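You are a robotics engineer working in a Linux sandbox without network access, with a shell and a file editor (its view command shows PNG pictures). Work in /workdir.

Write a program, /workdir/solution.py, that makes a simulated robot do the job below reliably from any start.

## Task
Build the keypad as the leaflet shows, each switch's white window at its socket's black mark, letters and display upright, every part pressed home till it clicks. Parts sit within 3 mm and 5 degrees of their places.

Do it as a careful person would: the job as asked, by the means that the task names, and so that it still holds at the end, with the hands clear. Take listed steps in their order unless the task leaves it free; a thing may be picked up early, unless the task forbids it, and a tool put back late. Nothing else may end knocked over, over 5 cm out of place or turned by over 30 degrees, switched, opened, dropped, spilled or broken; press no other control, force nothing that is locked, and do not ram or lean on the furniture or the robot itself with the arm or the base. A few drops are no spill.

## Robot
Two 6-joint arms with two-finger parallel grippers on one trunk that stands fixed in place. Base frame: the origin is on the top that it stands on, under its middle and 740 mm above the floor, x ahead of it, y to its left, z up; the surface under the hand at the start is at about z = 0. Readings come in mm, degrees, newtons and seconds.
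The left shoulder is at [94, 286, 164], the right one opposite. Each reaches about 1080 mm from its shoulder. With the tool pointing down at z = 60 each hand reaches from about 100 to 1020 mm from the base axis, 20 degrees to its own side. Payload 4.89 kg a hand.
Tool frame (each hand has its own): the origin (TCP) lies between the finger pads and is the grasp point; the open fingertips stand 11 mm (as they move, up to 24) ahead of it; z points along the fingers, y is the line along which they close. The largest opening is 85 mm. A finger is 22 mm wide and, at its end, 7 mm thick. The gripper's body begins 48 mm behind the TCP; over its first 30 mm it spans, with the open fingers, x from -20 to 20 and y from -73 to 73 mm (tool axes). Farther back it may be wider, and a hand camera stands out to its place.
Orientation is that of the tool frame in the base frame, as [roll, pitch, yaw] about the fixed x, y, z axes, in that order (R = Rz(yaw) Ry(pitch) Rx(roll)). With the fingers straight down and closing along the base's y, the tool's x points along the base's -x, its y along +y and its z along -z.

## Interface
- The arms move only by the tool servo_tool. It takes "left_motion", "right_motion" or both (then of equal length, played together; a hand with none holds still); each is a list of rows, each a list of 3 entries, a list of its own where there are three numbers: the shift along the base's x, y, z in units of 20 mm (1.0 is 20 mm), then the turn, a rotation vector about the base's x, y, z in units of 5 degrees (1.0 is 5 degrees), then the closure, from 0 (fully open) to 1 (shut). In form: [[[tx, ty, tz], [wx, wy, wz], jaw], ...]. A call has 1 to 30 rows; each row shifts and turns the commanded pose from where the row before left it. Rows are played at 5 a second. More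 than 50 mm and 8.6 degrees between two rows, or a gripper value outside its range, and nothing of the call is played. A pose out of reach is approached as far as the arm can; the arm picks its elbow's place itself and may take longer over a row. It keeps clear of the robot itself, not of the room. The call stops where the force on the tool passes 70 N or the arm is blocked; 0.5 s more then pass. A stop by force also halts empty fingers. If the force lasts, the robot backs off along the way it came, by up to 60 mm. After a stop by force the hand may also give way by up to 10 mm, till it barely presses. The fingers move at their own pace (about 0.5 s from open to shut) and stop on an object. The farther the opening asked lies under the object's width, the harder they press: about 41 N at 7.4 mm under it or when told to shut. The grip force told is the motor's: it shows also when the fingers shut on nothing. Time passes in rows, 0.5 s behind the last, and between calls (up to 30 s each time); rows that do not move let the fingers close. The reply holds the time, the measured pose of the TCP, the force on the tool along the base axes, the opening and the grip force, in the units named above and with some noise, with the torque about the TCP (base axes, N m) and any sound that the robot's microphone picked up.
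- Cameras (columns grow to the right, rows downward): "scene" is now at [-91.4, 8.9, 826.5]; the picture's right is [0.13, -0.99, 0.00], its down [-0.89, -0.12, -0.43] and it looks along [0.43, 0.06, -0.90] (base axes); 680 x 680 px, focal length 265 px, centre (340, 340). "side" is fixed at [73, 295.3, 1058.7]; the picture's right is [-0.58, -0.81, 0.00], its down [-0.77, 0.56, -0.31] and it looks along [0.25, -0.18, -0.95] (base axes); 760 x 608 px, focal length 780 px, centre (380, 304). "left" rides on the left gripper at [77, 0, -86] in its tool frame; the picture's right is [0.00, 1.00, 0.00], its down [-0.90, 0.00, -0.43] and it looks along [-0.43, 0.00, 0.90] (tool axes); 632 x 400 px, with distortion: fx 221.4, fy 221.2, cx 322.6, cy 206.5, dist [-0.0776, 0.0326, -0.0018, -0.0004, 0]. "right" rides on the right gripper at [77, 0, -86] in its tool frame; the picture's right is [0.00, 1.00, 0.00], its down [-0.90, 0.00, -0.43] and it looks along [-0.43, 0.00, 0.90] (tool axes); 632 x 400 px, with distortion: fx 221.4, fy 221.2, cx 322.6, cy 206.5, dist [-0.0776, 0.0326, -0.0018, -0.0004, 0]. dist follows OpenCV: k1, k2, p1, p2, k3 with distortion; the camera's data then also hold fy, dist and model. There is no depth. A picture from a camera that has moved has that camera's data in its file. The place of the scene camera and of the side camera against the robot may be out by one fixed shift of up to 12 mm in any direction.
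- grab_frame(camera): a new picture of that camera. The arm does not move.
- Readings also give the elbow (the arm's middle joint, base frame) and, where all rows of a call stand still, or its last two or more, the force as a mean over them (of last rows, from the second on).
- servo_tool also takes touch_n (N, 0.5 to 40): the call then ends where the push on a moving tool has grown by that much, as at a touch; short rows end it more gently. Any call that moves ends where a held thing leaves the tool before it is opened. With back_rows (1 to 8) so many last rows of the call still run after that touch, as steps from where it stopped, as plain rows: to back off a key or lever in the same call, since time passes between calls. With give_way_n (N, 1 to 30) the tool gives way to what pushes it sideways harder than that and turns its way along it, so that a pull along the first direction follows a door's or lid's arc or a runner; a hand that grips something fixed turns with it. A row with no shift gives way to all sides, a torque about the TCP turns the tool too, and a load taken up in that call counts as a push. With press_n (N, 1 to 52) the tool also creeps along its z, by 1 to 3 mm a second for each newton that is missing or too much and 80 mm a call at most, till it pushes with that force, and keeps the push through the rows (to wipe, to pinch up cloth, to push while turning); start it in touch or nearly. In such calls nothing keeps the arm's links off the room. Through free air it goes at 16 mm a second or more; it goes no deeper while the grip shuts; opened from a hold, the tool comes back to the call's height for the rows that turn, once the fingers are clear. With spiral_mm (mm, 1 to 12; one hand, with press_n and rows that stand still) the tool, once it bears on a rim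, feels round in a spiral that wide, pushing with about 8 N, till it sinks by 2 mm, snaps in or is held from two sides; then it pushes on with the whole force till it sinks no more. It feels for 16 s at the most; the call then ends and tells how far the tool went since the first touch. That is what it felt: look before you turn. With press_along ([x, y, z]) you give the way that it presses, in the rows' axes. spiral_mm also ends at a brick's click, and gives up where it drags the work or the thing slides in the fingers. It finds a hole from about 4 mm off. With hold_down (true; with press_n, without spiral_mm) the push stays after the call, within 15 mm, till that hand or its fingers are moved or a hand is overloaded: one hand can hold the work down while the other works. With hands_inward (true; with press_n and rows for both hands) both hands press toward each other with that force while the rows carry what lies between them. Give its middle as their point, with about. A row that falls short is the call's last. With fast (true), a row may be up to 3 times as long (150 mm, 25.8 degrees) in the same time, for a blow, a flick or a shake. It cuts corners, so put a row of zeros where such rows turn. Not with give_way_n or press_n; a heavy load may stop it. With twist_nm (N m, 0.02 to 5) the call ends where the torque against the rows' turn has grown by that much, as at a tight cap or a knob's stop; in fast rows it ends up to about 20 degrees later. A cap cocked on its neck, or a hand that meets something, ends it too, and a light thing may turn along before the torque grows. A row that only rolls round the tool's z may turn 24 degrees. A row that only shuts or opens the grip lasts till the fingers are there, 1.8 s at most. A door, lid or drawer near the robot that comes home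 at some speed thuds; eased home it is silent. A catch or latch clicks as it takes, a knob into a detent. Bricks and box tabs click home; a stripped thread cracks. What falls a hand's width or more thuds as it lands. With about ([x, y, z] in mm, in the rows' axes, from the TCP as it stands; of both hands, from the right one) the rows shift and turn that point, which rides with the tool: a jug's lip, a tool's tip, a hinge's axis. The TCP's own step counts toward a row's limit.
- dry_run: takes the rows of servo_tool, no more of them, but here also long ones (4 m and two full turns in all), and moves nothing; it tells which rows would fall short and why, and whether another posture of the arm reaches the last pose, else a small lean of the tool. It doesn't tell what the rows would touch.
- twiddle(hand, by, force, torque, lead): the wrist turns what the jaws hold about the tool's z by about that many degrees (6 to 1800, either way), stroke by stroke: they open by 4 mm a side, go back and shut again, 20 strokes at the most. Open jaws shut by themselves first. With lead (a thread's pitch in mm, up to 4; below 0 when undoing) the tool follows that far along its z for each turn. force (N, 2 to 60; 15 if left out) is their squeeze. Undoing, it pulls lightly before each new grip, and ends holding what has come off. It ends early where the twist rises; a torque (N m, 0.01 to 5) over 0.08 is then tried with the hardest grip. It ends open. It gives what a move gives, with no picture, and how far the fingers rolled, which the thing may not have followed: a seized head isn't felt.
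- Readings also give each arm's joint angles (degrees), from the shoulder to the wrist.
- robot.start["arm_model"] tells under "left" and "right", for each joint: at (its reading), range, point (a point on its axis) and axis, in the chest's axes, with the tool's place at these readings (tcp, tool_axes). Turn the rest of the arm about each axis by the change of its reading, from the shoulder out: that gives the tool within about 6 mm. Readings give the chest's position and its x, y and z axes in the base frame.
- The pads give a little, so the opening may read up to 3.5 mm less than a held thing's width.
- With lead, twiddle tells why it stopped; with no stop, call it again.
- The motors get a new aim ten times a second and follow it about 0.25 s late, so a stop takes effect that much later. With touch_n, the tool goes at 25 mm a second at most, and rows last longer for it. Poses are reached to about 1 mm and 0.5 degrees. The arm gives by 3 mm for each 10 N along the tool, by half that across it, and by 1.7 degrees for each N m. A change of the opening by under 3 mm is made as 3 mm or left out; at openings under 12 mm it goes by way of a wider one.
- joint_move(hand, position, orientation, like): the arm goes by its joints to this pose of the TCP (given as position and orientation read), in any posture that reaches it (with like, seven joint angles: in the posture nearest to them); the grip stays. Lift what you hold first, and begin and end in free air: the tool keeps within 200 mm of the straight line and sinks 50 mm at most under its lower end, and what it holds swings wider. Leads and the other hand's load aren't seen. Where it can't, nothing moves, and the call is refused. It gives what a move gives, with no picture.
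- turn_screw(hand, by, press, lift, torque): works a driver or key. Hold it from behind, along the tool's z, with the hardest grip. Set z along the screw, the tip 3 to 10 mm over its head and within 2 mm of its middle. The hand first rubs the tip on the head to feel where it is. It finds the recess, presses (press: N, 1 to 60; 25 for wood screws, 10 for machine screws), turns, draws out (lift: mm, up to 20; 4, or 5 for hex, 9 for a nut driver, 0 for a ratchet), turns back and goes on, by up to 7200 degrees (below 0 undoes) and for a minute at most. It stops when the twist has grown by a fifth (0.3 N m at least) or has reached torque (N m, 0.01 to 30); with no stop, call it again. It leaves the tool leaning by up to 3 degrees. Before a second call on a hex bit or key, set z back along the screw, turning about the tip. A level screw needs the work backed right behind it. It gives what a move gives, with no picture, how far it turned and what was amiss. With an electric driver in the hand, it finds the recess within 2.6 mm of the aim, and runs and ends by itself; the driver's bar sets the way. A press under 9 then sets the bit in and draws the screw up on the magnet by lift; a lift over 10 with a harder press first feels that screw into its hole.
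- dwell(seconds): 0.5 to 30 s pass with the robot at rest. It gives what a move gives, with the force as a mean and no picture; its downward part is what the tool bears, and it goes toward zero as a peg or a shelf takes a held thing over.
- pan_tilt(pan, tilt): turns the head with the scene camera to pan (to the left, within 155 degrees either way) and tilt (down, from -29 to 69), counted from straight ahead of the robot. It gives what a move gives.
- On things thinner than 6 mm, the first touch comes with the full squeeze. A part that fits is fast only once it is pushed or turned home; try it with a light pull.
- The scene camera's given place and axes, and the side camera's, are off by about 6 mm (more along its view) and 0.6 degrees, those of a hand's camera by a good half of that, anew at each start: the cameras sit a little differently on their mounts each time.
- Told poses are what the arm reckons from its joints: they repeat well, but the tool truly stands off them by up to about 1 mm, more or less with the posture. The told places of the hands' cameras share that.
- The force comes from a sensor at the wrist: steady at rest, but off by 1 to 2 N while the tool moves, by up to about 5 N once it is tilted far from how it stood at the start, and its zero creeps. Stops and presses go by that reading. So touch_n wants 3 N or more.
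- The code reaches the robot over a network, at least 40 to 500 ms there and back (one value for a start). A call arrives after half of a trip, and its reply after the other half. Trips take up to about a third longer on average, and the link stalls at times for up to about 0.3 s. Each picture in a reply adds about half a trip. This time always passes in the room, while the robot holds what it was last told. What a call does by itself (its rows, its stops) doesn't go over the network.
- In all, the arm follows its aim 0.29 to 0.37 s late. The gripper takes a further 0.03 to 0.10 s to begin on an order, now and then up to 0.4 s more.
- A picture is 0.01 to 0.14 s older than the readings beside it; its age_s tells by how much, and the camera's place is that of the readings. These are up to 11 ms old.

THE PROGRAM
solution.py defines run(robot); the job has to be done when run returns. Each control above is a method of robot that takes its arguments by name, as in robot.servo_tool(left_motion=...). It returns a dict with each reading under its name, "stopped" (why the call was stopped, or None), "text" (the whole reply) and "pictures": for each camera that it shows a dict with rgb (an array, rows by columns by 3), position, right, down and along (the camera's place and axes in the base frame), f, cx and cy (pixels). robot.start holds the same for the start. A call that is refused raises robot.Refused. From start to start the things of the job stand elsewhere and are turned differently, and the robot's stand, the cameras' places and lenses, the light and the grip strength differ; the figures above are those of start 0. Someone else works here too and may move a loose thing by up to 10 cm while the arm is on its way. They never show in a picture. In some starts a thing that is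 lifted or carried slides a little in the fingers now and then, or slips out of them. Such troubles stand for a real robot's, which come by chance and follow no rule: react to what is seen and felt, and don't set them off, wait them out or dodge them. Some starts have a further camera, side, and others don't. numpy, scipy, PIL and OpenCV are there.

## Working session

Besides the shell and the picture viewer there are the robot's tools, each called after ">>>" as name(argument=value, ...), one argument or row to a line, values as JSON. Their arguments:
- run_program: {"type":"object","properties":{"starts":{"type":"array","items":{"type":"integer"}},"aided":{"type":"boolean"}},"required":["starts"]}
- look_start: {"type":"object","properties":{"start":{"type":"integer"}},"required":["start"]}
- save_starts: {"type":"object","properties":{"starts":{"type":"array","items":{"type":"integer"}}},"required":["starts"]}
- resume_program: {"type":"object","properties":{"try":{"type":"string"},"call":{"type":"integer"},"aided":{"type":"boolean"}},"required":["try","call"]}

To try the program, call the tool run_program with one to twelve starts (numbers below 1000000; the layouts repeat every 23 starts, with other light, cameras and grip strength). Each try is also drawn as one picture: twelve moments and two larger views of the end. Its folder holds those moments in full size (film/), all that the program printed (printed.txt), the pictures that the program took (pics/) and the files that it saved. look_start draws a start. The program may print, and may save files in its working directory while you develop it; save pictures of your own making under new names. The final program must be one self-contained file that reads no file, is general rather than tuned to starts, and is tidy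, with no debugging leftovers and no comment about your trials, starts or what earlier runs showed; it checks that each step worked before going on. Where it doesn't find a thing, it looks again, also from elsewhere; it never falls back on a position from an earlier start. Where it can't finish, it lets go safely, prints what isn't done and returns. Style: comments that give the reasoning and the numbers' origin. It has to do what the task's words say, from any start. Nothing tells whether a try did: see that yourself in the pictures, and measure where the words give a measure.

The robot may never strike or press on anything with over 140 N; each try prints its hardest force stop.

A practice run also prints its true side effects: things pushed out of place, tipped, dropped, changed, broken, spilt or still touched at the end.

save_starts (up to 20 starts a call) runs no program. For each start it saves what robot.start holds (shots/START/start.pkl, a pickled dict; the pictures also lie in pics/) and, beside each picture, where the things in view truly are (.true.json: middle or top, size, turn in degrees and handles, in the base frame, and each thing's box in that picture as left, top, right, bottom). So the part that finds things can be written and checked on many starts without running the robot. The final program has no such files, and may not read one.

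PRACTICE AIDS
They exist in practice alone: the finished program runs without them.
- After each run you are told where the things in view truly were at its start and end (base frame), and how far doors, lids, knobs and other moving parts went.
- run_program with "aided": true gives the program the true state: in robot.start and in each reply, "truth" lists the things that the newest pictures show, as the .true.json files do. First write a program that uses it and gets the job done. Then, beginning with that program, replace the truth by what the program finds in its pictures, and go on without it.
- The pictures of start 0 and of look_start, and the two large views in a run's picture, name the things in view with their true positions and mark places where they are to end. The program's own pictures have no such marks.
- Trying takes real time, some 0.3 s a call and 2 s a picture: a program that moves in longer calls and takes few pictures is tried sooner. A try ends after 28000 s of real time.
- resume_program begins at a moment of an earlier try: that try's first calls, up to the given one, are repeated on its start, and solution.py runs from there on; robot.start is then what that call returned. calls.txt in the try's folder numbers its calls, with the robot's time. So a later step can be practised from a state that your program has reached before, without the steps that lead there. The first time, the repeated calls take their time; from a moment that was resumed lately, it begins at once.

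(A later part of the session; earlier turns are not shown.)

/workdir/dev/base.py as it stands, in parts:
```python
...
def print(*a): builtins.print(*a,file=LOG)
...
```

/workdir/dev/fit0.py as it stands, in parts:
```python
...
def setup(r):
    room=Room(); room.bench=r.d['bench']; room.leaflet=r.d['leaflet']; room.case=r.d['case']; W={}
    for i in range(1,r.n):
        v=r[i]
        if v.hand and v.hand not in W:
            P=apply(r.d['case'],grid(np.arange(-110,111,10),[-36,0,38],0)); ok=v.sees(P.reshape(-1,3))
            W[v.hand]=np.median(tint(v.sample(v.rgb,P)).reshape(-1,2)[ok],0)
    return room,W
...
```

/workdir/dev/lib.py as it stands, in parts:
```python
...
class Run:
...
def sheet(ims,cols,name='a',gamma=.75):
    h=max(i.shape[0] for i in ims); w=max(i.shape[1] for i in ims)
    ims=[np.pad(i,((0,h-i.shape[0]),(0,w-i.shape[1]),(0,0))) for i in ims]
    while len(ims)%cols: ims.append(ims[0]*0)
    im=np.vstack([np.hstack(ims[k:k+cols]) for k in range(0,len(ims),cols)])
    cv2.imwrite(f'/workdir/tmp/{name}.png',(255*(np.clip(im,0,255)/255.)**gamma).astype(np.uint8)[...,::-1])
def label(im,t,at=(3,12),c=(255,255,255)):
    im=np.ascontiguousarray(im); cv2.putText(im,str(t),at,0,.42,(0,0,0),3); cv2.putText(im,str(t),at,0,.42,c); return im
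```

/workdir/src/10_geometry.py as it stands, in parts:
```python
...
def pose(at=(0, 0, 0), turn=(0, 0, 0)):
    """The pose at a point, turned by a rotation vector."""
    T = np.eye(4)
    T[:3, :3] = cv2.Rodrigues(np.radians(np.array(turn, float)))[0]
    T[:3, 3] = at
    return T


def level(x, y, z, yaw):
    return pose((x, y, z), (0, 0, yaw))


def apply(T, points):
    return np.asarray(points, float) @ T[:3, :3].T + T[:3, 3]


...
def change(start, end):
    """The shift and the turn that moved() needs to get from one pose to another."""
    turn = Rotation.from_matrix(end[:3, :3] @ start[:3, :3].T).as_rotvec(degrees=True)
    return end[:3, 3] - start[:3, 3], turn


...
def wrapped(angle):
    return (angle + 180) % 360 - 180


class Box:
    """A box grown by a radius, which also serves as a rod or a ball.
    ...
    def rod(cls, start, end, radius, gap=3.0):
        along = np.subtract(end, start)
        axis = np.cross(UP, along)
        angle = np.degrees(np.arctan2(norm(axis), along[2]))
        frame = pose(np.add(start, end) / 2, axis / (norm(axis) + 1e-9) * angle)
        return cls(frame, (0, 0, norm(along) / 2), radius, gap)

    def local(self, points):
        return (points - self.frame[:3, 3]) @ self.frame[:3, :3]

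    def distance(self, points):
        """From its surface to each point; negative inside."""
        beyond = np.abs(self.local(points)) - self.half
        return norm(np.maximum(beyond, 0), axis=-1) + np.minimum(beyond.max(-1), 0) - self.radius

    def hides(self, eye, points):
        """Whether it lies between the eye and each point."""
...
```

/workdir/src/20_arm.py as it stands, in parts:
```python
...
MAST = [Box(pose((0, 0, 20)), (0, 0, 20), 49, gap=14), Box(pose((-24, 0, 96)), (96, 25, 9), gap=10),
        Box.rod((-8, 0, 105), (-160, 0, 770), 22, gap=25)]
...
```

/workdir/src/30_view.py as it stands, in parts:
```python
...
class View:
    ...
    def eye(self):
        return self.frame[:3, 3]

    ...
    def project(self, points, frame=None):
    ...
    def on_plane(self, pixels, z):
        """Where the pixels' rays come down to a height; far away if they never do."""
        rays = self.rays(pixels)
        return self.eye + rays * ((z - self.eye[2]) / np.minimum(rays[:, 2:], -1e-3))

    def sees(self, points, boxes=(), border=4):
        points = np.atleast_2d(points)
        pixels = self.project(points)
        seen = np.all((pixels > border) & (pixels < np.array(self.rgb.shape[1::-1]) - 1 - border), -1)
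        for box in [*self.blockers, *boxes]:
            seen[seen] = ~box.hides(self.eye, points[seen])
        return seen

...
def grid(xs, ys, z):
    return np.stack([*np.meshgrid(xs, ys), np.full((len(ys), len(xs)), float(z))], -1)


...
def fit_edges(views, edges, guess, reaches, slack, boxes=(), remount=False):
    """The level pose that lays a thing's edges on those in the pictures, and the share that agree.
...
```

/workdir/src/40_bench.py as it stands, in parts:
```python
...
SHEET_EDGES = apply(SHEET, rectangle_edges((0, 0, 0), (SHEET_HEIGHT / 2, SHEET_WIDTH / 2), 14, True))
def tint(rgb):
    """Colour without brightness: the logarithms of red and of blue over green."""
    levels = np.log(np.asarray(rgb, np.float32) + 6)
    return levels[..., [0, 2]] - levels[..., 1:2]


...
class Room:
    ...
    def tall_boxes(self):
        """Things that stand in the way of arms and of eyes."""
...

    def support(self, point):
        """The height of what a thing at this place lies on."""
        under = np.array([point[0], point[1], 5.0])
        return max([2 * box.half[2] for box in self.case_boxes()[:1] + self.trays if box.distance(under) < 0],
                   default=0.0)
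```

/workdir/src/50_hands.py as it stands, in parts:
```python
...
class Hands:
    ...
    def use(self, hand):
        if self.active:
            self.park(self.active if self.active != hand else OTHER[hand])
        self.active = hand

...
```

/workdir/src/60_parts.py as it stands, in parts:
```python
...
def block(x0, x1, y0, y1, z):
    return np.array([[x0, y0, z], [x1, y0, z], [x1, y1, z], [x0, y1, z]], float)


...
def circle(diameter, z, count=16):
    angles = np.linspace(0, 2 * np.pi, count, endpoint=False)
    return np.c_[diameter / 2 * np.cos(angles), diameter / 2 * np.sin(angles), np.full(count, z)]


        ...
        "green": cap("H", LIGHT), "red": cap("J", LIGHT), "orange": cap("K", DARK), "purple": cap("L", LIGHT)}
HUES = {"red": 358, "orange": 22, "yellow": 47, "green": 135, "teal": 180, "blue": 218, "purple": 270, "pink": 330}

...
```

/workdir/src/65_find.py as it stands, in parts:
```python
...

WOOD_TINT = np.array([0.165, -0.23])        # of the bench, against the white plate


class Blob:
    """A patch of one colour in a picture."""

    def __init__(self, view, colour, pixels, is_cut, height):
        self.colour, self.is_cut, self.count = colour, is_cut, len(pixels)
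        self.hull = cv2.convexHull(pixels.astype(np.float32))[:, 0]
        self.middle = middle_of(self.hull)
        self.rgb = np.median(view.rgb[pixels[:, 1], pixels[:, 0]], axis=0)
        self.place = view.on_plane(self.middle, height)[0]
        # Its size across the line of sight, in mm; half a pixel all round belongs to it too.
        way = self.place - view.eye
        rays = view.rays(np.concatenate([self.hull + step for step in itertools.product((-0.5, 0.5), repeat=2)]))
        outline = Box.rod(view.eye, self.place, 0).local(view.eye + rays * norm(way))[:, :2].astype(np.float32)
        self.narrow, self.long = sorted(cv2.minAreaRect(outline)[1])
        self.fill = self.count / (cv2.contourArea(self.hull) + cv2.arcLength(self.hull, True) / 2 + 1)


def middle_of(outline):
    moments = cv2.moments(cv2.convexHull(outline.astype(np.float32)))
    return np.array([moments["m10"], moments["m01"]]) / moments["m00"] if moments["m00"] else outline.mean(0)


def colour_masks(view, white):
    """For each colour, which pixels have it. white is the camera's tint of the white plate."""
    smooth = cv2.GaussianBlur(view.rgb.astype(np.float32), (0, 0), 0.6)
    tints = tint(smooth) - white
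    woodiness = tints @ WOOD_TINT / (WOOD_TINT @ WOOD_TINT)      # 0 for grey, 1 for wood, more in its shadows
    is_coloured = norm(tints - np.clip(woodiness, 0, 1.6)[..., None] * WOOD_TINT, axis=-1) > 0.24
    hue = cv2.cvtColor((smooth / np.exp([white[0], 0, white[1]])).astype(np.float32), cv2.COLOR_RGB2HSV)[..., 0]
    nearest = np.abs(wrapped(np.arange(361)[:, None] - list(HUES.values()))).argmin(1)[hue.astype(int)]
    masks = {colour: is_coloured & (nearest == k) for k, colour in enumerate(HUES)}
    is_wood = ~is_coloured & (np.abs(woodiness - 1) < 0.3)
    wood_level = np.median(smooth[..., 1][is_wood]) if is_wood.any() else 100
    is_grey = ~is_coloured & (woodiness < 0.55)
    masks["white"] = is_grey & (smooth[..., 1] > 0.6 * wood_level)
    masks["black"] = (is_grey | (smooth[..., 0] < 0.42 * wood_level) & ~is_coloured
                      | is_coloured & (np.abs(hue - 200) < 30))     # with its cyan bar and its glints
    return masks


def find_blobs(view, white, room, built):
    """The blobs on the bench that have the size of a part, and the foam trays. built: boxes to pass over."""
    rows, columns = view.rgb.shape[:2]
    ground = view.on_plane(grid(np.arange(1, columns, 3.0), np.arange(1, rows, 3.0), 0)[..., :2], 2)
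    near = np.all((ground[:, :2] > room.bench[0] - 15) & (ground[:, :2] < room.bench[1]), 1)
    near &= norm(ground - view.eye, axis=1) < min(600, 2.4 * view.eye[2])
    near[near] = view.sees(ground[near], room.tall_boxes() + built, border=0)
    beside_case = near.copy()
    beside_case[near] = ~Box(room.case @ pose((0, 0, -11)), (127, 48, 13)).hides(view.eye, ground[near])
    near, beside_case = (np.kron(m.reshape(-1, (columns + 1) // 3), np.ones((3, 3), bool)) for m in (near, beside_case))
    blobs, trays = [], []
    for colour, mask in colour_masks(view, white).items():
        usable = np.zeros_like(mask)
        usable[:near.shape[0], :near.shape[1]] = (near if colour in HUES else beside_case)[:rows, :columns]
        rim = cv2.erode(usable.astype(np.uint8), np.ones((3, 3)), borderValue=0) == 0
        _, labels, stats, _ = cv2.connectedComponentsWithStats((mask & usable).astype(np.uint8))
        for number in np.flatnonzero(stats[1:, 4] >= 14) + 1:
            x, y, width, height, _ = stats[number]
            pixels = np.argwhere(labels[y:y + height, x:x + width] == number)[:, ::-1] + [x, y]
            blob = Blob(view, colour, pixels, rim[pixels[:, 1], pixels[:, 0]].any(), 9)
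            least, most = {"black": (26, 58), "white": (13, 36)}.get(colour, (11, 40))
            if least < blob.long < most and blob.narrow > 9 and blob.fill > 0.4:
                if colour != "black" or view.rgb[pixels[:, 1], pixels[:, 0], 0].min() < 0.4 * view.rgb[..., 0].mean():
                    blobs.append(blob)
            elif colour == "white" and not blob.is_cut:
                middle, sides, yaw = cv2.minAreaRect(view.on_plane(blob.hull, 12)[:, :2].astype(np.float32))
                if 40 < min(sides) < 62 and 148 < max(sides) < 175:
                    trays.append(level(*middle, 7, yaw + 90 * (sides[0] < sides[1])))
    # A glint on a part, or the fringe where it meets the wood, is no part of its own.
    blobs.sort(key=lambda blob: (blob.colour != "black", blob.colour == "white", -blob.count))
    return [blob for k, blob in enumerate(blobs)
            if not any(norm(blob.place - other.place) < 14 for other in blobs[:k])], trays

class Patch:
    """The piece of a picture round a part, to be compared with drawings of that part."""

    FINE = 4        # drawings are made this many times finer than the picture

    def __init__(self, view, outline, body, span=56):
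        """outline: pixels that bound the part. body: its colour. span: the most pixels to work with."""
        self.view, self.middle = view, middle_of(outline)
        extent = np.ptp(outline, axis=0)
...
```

View /workdir/tmp/a.png

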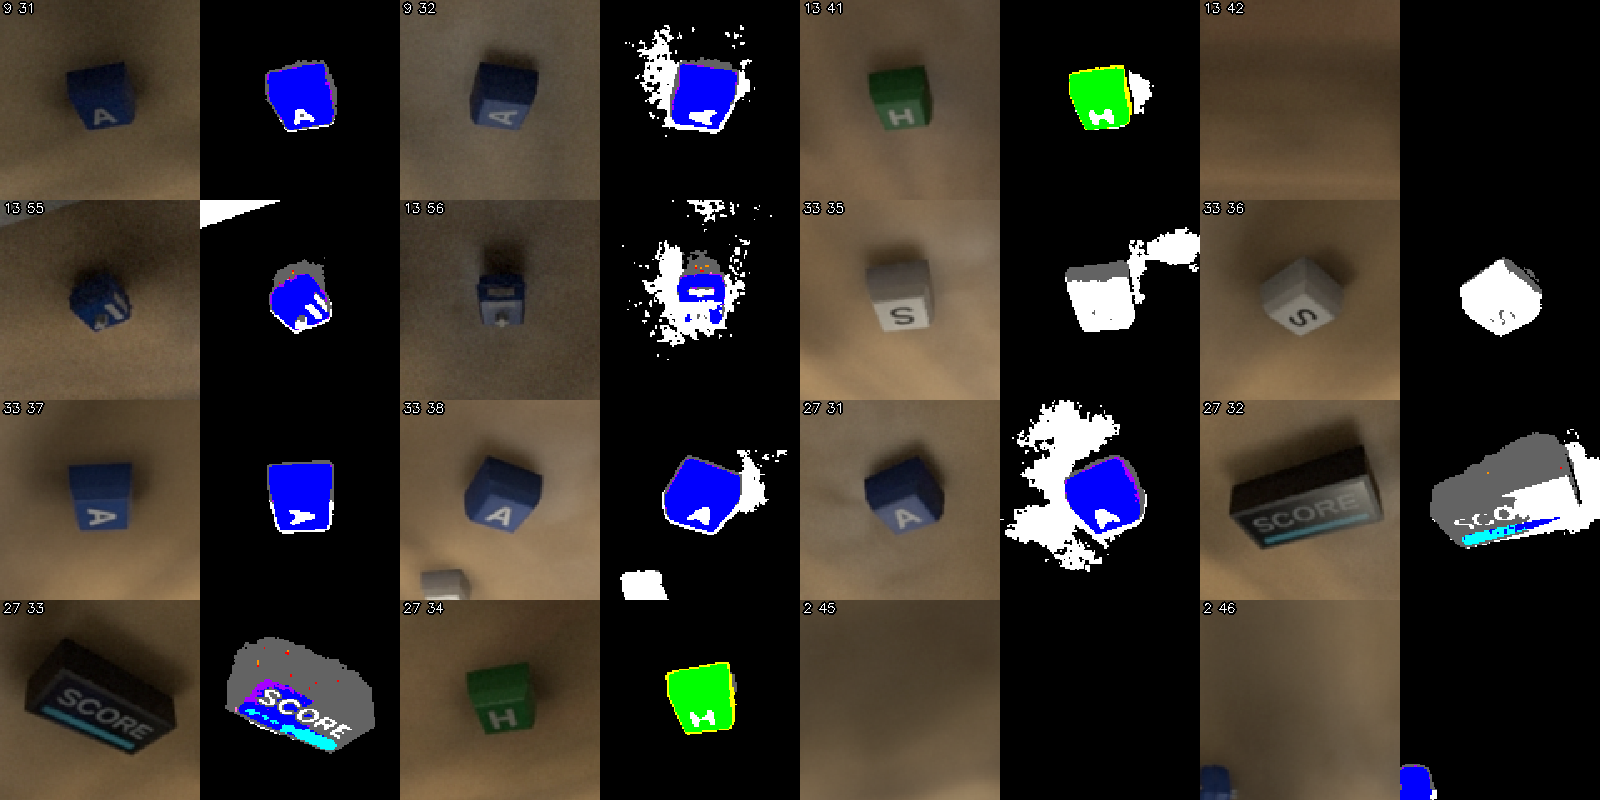

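```bash
cd /workdir/dev; python - <<'E'
import re
p='/workdir/src/65_find.py'; s=open(p).read()
old=s[s.index('def colour_masks'):s.index('def find_blobs')]
new='''def colour_masks(view, white):
    """For each colour, which pixels have it. white is the camera's tint of the white plate."""
    smooth = cv2.GaussianBlur(view.rgb.astype(np.float32), (0, 0), 0.6)
    # Glare greys the wood and shadows darken it, so grey and dark are judged against the surroundings.
    span = 2 * int(np.clip(50 * view.focal[0] / view.eye[2] / 4, 2, 20)) + 1
    around = cv2.resize(cv2.medianBlur(cv2.resize(view.rgb, None, fx=0.25, fy=0.25, interpolation=cv2.INTER_AREA), span),
                        view.rgb.shape[1::-1])
    tints = tint(smooth) - white
    woodiness, usual = ((t @ WOOD_TINT) / (WOOD_TINT @ WOOD_TINT) for t in (tints, tint(around) - white))
    is_coloured = norm(tints - np.clip(woodiness, 0, 1.6)[..., None] * WOOD_TINT, axis=-1) > 0.24
    hue = cv2.cvtColor((smooth / np.exp([white[0], 0, white[1]])).astype(np.float32), cv2.COLOR_RGB2HSV)[..., 0]
    nearest = np.abs(wrapped(np.arange(361)[:, None] - list(HUES.values()))).argmin(1)[hue.astype(int)]
    masks = {colour: is_coloured & (nearest == k) for k, colour in enumerate(HUES)}
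    is_grey = ~is_coloured & (woodiness < 0.48 * np.clip(usual, 0.6, 1.1))
    is_dark = ~is_coloured & (smooth[..., 0] < 0.42 * around[..., 0])
    masks["white"] = is_grey & (smooth[..., 1] > 0.5 * around[..., 1])
    masks["black"] = is_grey | is_dark | is_coloured & (np.abs(hue - 220) < 55)     # with its cyan bar and its glints
    return masks, is_dark


'''
s=s.replace(old,new)
s=s.replace("    for colour, mask in colour_masks(view, white).items():","    masks, is_dark = colour_masks(view, white)\n    for colour, mask in masks.items():")
s=s.replace('''                if colour != "black" or view.rgb[pixels[:, 1], pixels[:, 0], 0].min() < 0.4 * view.rgb[..., 0].mean():
''','''                dark, blue = (m[pixels[:, 1], pixels[:, 0]].mean() for m in (is_dark, masks["blue"] | masks["purple"]))
                blob.info = dark, blue  # dev
                if colour != "black" or (dark > 0.15 and blue < 0.4):
''')
open(p,'w').write(s)
E
cat > surv0.py <<'E'
from fit0 import *
ims=[]
for n in sys.argv[1:]:
    r=Run('016_start'+n); room,W=setup(r); room.doubt=20
    plan=np.full((500,1000,3),60,np.uint8); px=lambda p:(int(500-p[1]*.7),int(480-p[0]*.7))
    for t,I in r.d['close']: cv2.circle(plan,px(t['centre']),12,(130,130,130),1)
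    C=dict(black=(0,0,0),white=(255,255,255),blue=(0,0,255),teal=(0,255,255),green=(0,255,0),purple=(160,0,255),red=(255,0,0),pink=(255,120,200),orange=(255,140,0),yellow=(255,255,0))
    cv2.polylines(plan,[np.array([px(p) for p in apply(room.case,block(-125,125,-46,46,0))])],1,(200,200,200))
    cv2.polylines(plan,[np.array([px(p) for p in apply(room.leaflet,block(0,195,-205,205,0))])],1,(200,200,200))
    t0=time.time()
    for i in range(1,31):
        v=r[i]; B,T=find_blobs(v,W[v.hand],room,[])
        for b in B: cv2.circle(plan,px(b.place),3 if not b.is_cut else 1,C[b.colour],-1)
        for F in T: cv2.polylines(plan,[np.array([px(p) for p in apply(F,block(-78,78,-22,22,0))])],1,(100,200,200))
    print(n,(time.time()-t0)/30); ims.append(label(plan,n))
sheet(ims,2,gamma=1)
E
python surv0.py 1 2 9 13 27 33
```

```text
1 0.2474640210469564
2 0.1824693282445272
9 0.21580490271250408
13 0.2530054966608683
27 0.26554211775461833
33 0.24224959214528402
```

View /workdir/tmp/a.png

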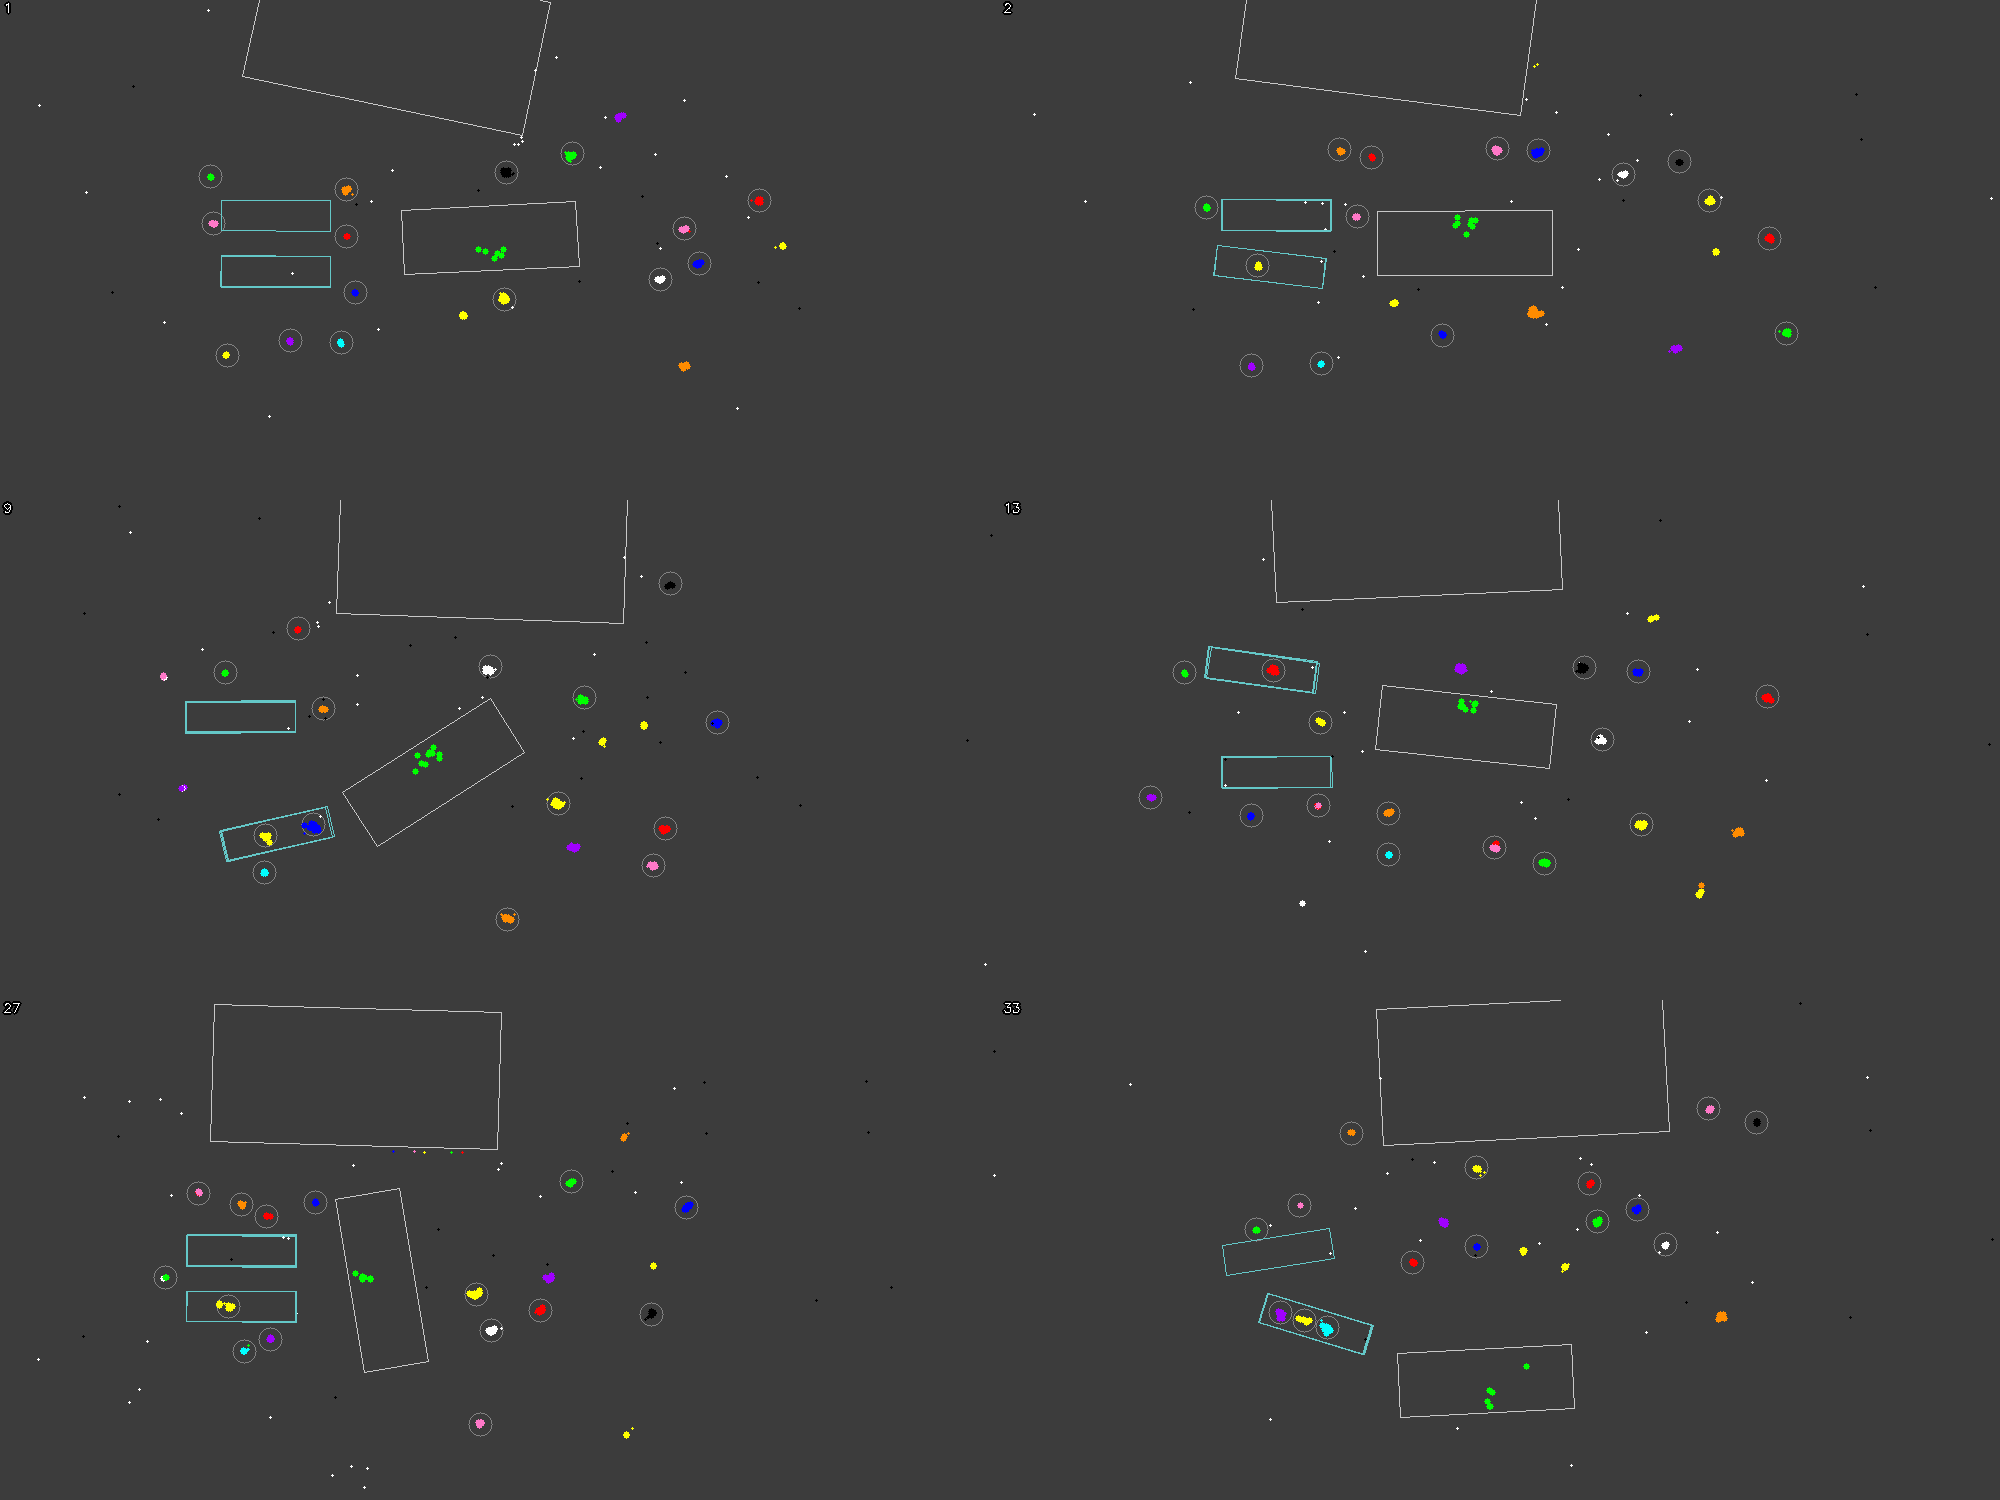

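```bash
cd /workdir/dev
cat > hue0.py <<'E'
from fit0 import *
import collections
import matplotlib; matplotlib.use('Agg')
D=[]
for n in '1 2 9 13 27 33'.split():
    r=Run('016_start'+n); room,W=setup(r); room.doubt=20; print(n,W)
    for i in range(1,r.n):
        v=r[i]; B,T=find_blobs(v,W[v.hand],room,[])
        for b in B:
            if b.is_cut or b.colour not in HUES or Box(room.case,(125,46,40)).distance(b.place)<0: continue
            t=tint(b.rgb)-W[v.hand]; h=cv2.cvtColor((b.rgb/np.exp([W[v.hand][0],0,W[v.hand][1]])).astype(np.float32)[None,None],cv2.COLOR_RGB2HSV)[0,0]
            D.append((n,b.colour,norm(b.place-v.eye),*t,*h,b.narrow,b.long,*b.place[:2]))
pickle.dump(D,open('../tmp/hue.pkl','wb'))
E
python hue0.py 2>&1 | tail -8 || true
```

```text
Traceback (most recent call last):
  File "/workdir/dev/hue0.py", line 3, in <module>
    import matplotlib; matplotlib.use('Agg')
    ^^^^^^^^^^^^^^^^^
ModuleNotFoundError: No module named 'matplotlib'
```

```bash
cd /workdir/dev; sed -i '/matplotlib/d' hue0.py; python hue0.py | cut -c1-120; python - <<'E'
import pickle,numpy as np,cv2
D=pickle.load(open('../tmp/hue.pkl','rb'))
C=dict(blue=(0,0,255),teal=(0,200,200),green=(0,200,0),purple=(160,0,255),red=(255,0,0),pink=(255,120,200),orange=(255,140,0),yellow=(200,200,0))
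im=np.full((760,1500,3),255,np.uint8)
for d in D:
    cv2.circle(im,(int(300+d[3]*170),int(330-d[4]*170)),3 if d[2]<200 else 1,C[d[1]][::-1],-1)
    cv2.circle(im,(int(760+((d[5]+60)%360)*2),int(380-d[6]*360)),3 if d[2]<200 else 1,C[d[1]][::-1],-1)
    cv2.circle(im,(int(700+d[8]*25),int(1050-d[9]*22)),3 if d[2]<200 else 1,C[d[1]][::-1],-1)
for h in range(0,360,30): cv2.putText(im,str((h-60)%360),(760+2*h,395),0,.4,(0,0,0))
for k in range(12,30,2): cv2.putText(im,str(k),(700+k*25,755),0,.4,(0,0,0)); cv2.putText(im,str(k),(960,1050-22*k),0,.4,(0,0,0))
cv2.imwrite('../tmp/a.png',im)
E
```

```text
1 {'left': array([ 0.03, -0.09], dtype=float32), 'right': array([ 0.09, -0.11], dtype=float32)}
2 {'left': array([ 0.03, -0.05], dtype=float32), 'right': array([ 0.01, -0.05], dtype=float32)}
9 {'left': array([ 0.06, -0.1 ], dtype=float32), 'right': array([ 0.  , -0.05], dtype=float32)}
13 {'left': array([ 0.03, -0.07], dtype=float32), 'right': array([ 0.05, -0.07], dtype=float32)}
27 {'left': array([ 0.11, -0.16], dtype=float32), 'right': array([ 0.04, -0.13], dtype=float32)}
33 {'left': array([ 0.04, -0.08], dtype=float32), 'right': array([ 0.04, -0.1 ], dtype=float32)}
```

View /workdir/tmp/a.png

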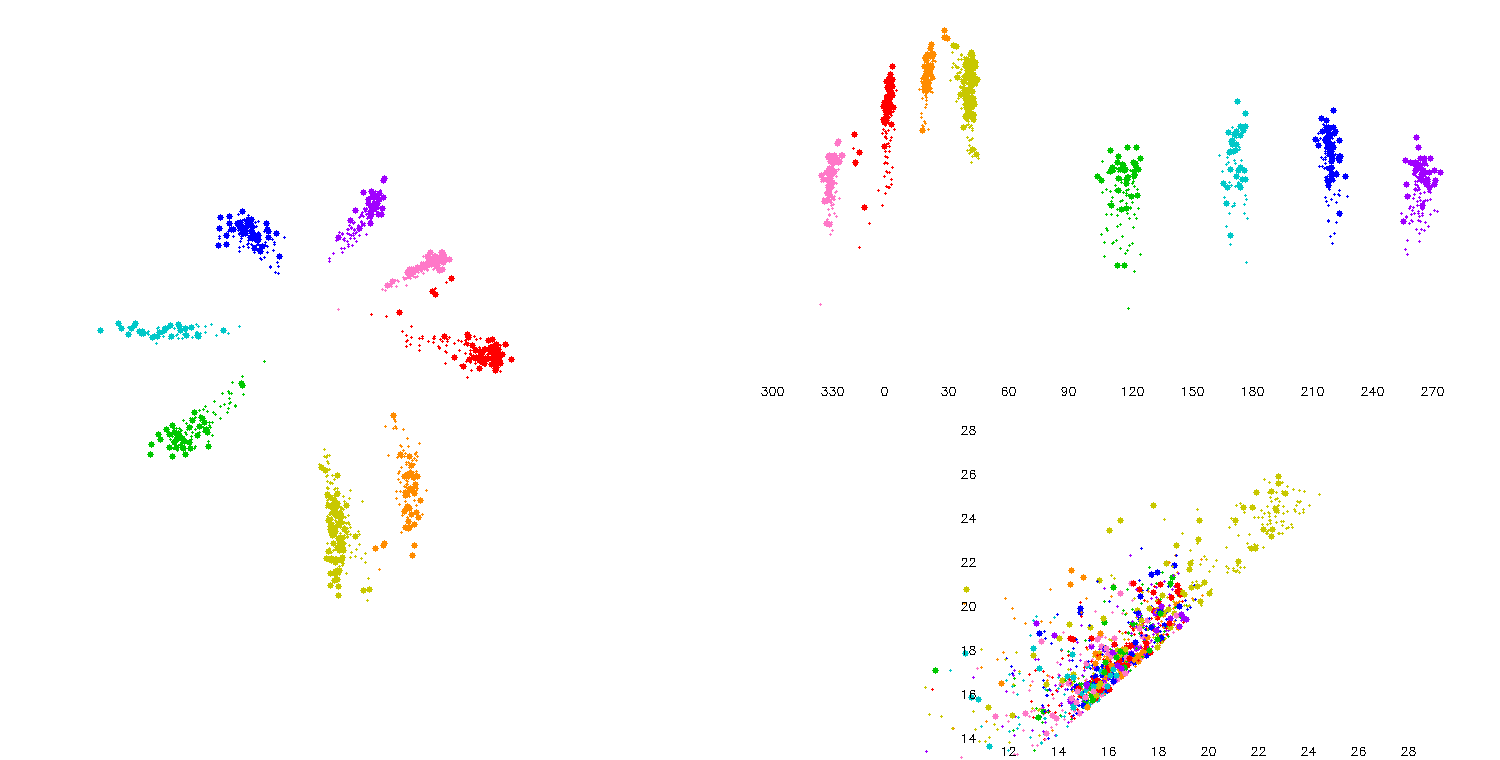

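```bash
cd /workdir/dev; python - <<'E'
p='/workdir/src/65_find.py'; s=open(p).read()
old=s[s.index('class Blob'):s.index('class Patch')]
new='''class Blob:
    """A patch of a picture that stands out from the wood."""

    def __init__(self, view, colour, pixels, is_cut):
        self.colour, self.is_cut, self.count = colour, is_cut, len(pixels)
        self.hull = cv2.convexHull(pixels.astype(np.float32))[:, 0]
        self.rgb = np.median(view.rgb[pixels[:, 1], pixels[:, 0]], axis=0)
        self.place = view.on_plane(middle_of(self.hull), 9)[0]
        self.range = norm(self.place - view.eye)
        # Its size across the line of sight, in mm; half a pixel all round belongs to it too.
        rays = view.rays(np.concatenate([self.hull + step for step in itertools.product((-0.5, 0.5), repeat=2)]))
        outline = Box.rod(view.eye, self.place, 0).local(view.eye + rays * self.range)[:, :2].astype(np.float32)
        self.narrow, self.long = sorted(cv2.minAreaRect(outline)[1])
        self.fill = self.count / (cv2.contourArea(self.hull) + cv2.arcLength(self.hull, True) / 2 + 1)
        self.frame = None       # a tray's pose


def middle_of(outline):
    moments = cv2.moments(cv2.convexHull(outline.astype(np.float32)))
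    return np.array([moments["m10"], moments["m01"]]) / moments["m00"] if moments["m00"] else outline.mean(0)


def hue_of(rgb, white):
    balanced = np.float32(rgb / np.exp([white[0], 0, white[1]]))
    return cv2.cvtColor(balanced.reshape(-1, 1, 3), cv2.COLOR_RGB2HSV)[:, 0, 0].reshape(balanced.shape[:-1])


def colour_masks(view, white):
    """Which pixels are coloured, grey, dark and bluish. white is the camera's tint of the white plate."""
    smooth = cv2.GaussianBlur(view.rgb.astype(np.float32), (0, 0), 0.6)
    # Glare greys the wood and shadows darken it, so grey and dark are judged against the 100 mm around.
    small = cv2.resize(view.rgb, None, fx=0.25, fy=0.25, interpolation=cv2.INTER_AREA)
    span = 2 * int(np.clip(50 * view.focal[0] / view.eye[2] / 4, 2, 20)) + 1
    around = cv2.resize(cv2.medianBlur(small, span), view.rgb.shape[1::-1])
    tints = tint(smooth) - white
    woodiness, usual = (t @ WOOD_TINT / (WOOD_TINT @ WOOD_TINT) for t in (tints, tint(around) - white))
    is_coloured = norm(tints - np.clip(woodiness, 0, 1.6)[..., None] * WOOD_TINT, axis=-1) > 0.24
    is_grey = ~is_coloured & (woodiness < 0.48 * np.clip(usual, 0.6, 1.1))
    is_dark = ~is_coloured & (smooth[..., 0] < 0.42 * around[..., 0])
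    return is_coloured, is_grey, is_dark, is_coloured & (np.abs(hue_of(smooth, white) - 220) < 55)


def find_blobs(view, white, room):
    """The blobs on the bench and on the case that have the size of a part or of a foam tray."""
    rows, columns = view.rgb.shape[:2]
    ground = view.on_plane(grid(np.arange(1, columns + 2, 3.0), np.arange(1, rows + 2, 3.0), 0)[..., :2], 2)
    near = room.shows(view, ground, border=-3)
    beside_case = near & ~Box(room.case @ pose((0, 0, -11)), (127, 48, 13)).hides(view.eye, ground)
    near, beside_case = (np.kron(m.reshape(-1, (columns + 3) // 3), np.ones((3, 3), bool))[:rows, :columns]
                         for m in (near, beside_case))
    is_coloured, is_grey, is_dark, is_bluish = colour_masks(view, white)
    blobs = []
    # The black display comes with its grey and bluish glints and its cyan bar.
    for colour, mask, usable, least, most in (("black", is_grey | is_dark | is_bluish, beside_case, 26, 58),
                                              (None, is_coloured, near, 11, 40),
                                              ("white", is_grey & ~is_dark, beside_case, 13, 36)):
        rim = cv2.erode(usable.astype(np.uint8), np.ones((3, 3)), borderValue=0) == 0
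        _, labels, stats, _ = cv2.connectedComponentsWithStats((mask & usable).astype(np.uint8))
        for number in sorted(np.flatnonzero(stats[1:, 4] >= 14) + 1, key=lambda k: -stats[k, 4]):
            x, y, width, height, _ = stats[number]
            pixels = np.argwhere(labels[y:y + height, x:x + width] == number)[:, ::-1] + [x, y]
            inside = pixels[:, 1], pixels[:, 0]
            blob = Blob(view, colour, pixels, rim[inside].any())
            if colour is None:
                hue = hue_of(view.rgb[inside].mean(0), white)
                blob.colour = min(HUES, key=lambda name: abs(wrapped(hue - HUES[name])))
            if colour == "black" and (is_dark[inside].mean() < 0.15 or is_bluish[inside].mean() > 0.45):
                continue
            if least < blob.long < most and blob.narrow > 9 and blob.fill > 0.4:
                # A glint on a part, or the fringe where it meets the wood, is no part of its own.
                if all(norm(blob.place - other.place) > max(14, other.long / 2) for other in blobs if other.frame is None):
                    blobs.append(blob)
            elif colour == "white" and not blob.is_cut:
                middle, sides, yaw = cv2.minAreaRect(view.on_plane(blob.hull, 12)[:, :2].astype(np.float32))
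                if np.all(np.abs(sorted(sides, reverse=True) - 2 * TRAY_HALF[:2] - 4) < 13):
                    blob.colour, blob.place = "tray", np.r_[middle, TRAY_HALF[2]]
                    blob.frame = level(*blob.place, yaw + 90 * (sides[0] < sides[1]))
                    blobs.append(blob)
    return blobs


'''
s=s.replace(old,new)
s=s.replace('''WOOD_TINT = np.array([0.165, -0.23])        # of the bench, against the white plate
''','''WOOD_TINT = np.array([0.165, -0.23])        # of the bench, against the white plate
TRAY_HALF = np.array([78.5, 22.5, 7.0])
''')
open(p,'w').write(s)
p='/workdir/src/60_parts.py'; s=open(p).read()
s=s.replace('''HUES = {"red": 358, "orange": 22, "yellow": 47, "green": 135, "teal": 180, "blue": 218, "purple": 270, "pink": 330}''','''HUES = {"red": 3, "orange": 22, "yellow": 42, "green": 122, "teal": 178, "blue": 222, "purple": 268, "pink": 335}''')
open(p,'w').write(s)
p='/workdir/src/40_bench.py'; s=open(p).read()
s=s.replace('''    def support(self''','''    def shows(self, view, points, border=8):
        """Which points on the bench a picture shows well enough to find a part there."""
        shown = np.all((points[:, :2] > self.bench[0] - 15) & (points[:, :2] < self.bench[1]), 1)
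        shown &= norm(points - view.eye, axis=1) < min(600, 2.4 * view.eye[2])
        shown[shown] = view.sees(points[shown], self.tall_boxes(), border)
        return shown

    def support(self''')
open(p,'w').write(s)
E
sed -i 's/B,T=find_blobs(v,W\[v.hand\],room,\[\])/B=find_blobs(v,W[v.hand],room); T=[b.frame for b in B if b.colour=="tray"]; B=[b for b in B if b.colour!="tray" and not b.is_cut]/; s/range(1,31)/range(1,r.n)/' surv0.py; python surv0.py 1 2 9 13 27 33
```

```text
1 0.38212735652923585
2 0.3801470994949341
9 0.46582647164662677
13 0.41593375205993655
27 0.42493144671122235
33 0.38513365586598713
```

View /workdir/tmp/a.png

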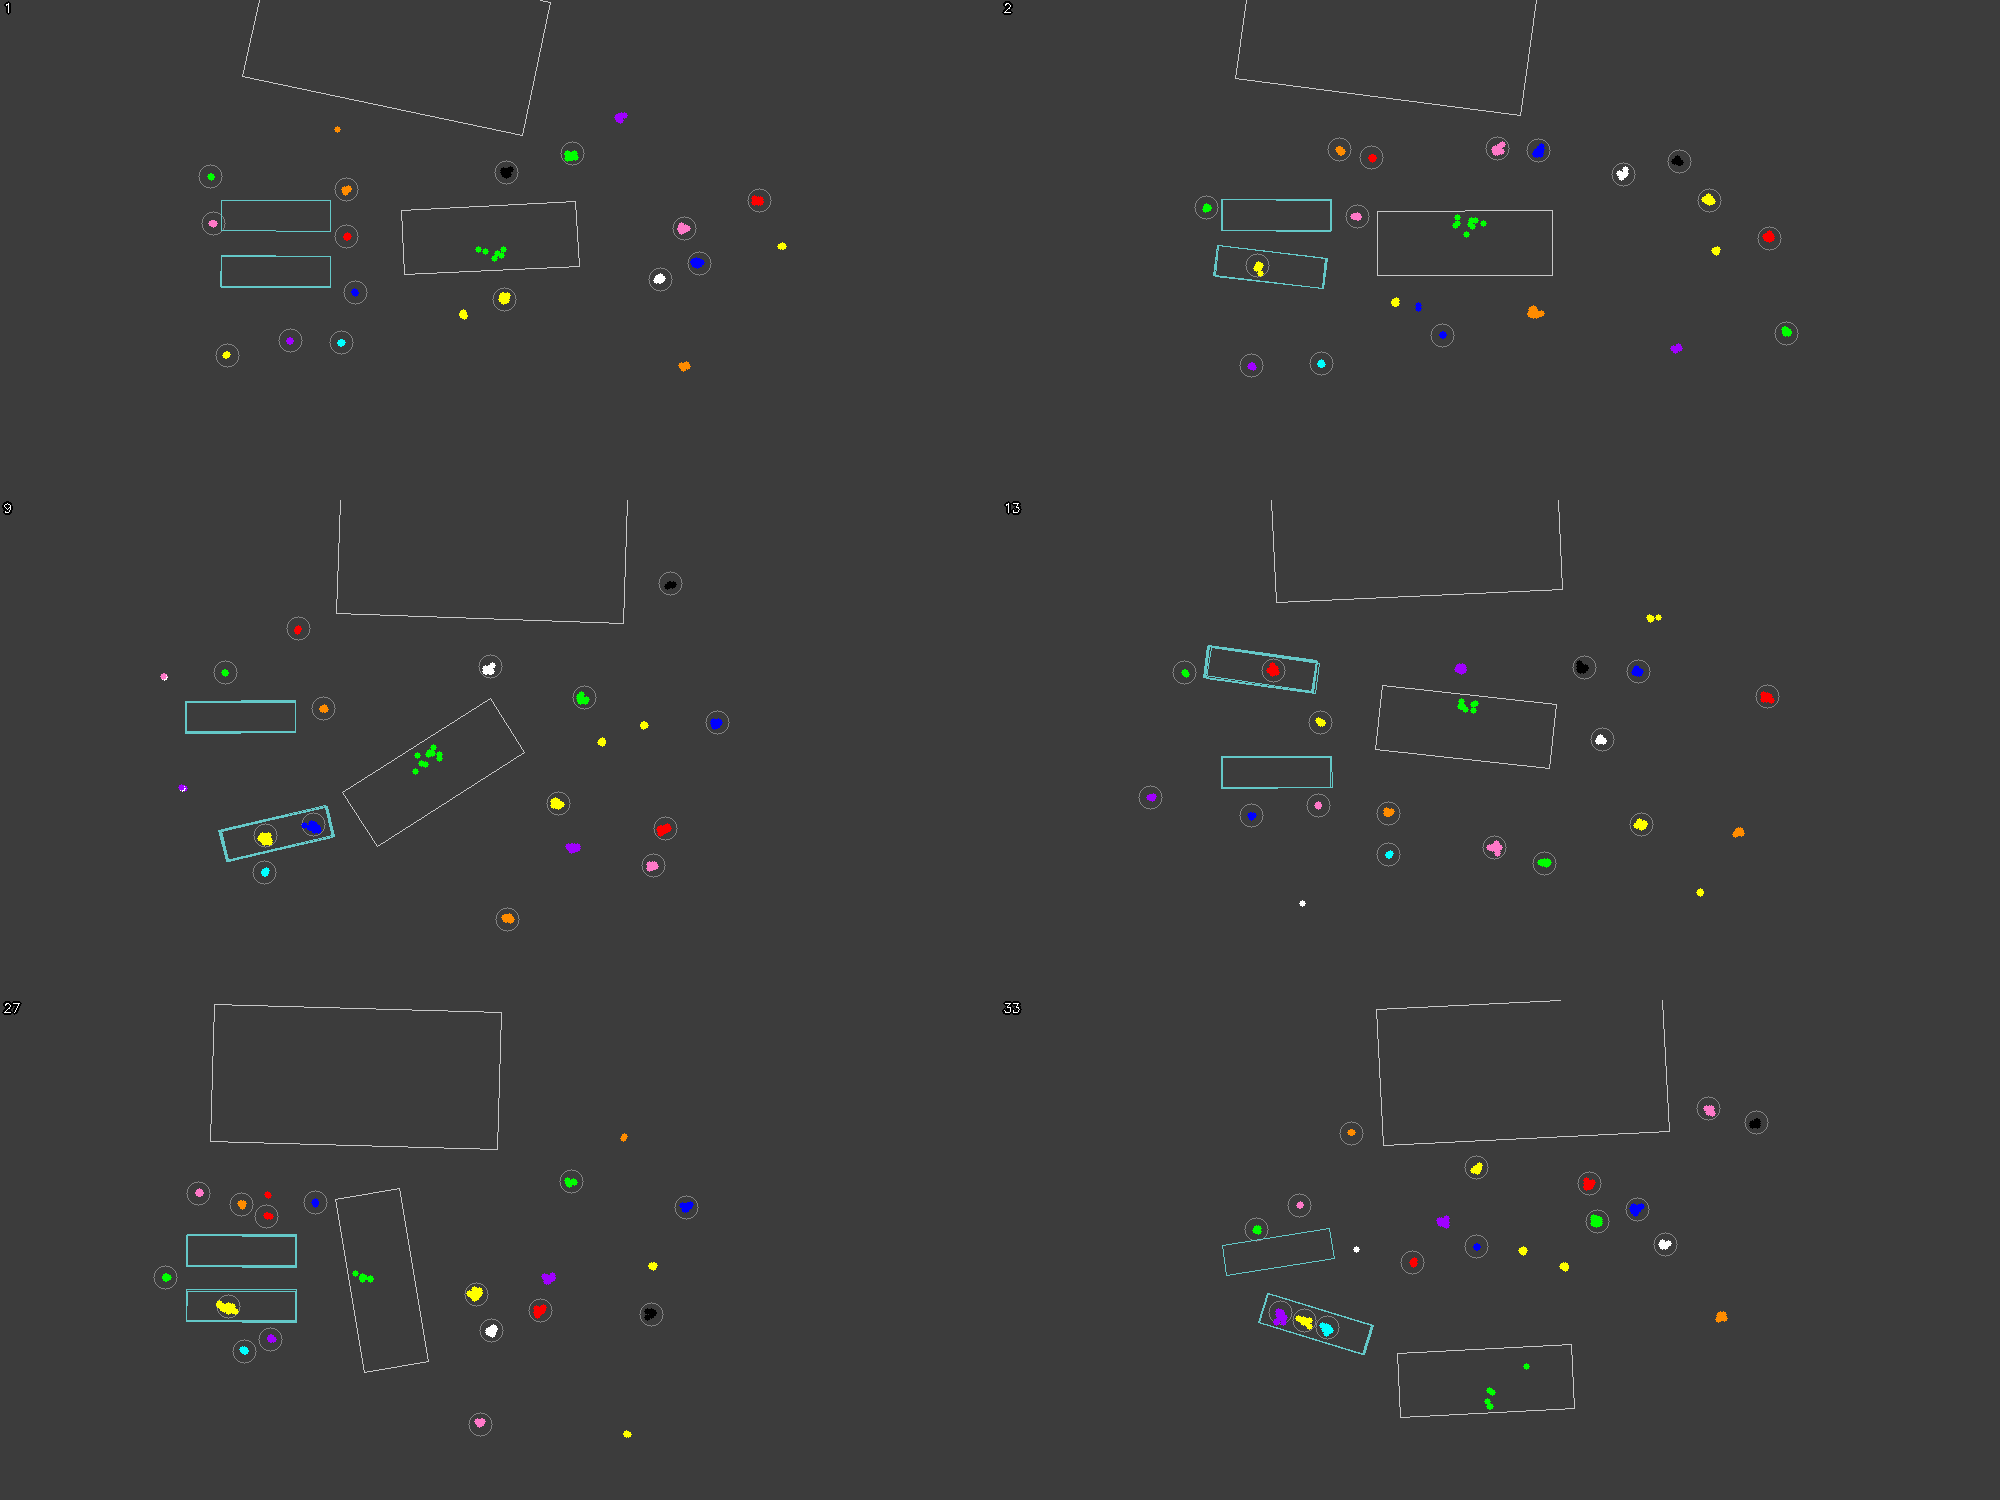

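```bash
cd /workdir/dev; cat > leaf1.py <<'E'
from fit0 import *
ims=[]
for n in sys.argv[1:]:
    r=Run('016_start'+n); room,W=setup(r); V=[r[i] for i in range(1,31)]
    V=[v for v in V if v.eye[2]>200 and v.sees(apply(room.leaflet,SHEET_EDGES[:,0]),MAST).sum()>25]
    t0=time.time()
    F,share,_=fit_edges(V,SHEET_EDGES,room.leaflet,(16,10,5,2.5),(30,30,.01,5),MAST)
    print(n,len(V),change(room.leaflet,F),round(share,2),round(time.time()-t0,1))
    for v in sorted(V,key=lambda v:-v.sees(apply(F,SHEET_EDGES[:,0])).sum())[:2]:
        im=v.rgb.copy()
        for G,c in ((room.leaflet,(255,0,0)),(F,(0,255,0))):
            P=apply(G,SHEET_EDGES[:,0])
            for p in v.project(P[v.sees(P)]): cv2.circle(im,tuple(p.round().astype(int)),1,c,-1)
        ims.append(label(im,n))
sheet(ims[:6],3)
E
python leaf1.py 27 33 1 2 9 13
```

```text
27 4 (array([-8.49,  7.95,  0.  ]), array([ 0.  ,  0.  , -3.85])) 0.24 0.3
33 3 (array([ 2.32, -6.47,  0.  ]), array([0.  , 0.  , 0.07])) 0.68 0.2
1 3 (array([-16.27,   2.72,   0.  ]), array([0.  , 0.  , 0.13])) 0.71 0.3
2 2 (array([-6.83,  5.71,  0.  ]), array([0.  , 0.  , 0.18])) 0.48 0.2
9 5 (array([2.65, 2.46, 0.01]), array([0.  , 0.  , 0.02])) 0.69 0.5
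13 4 (array([ -9.26, -10.81,  -0.  ]), array([ 0.  ,  0.  , -1.41])) 0.45 0.3
```

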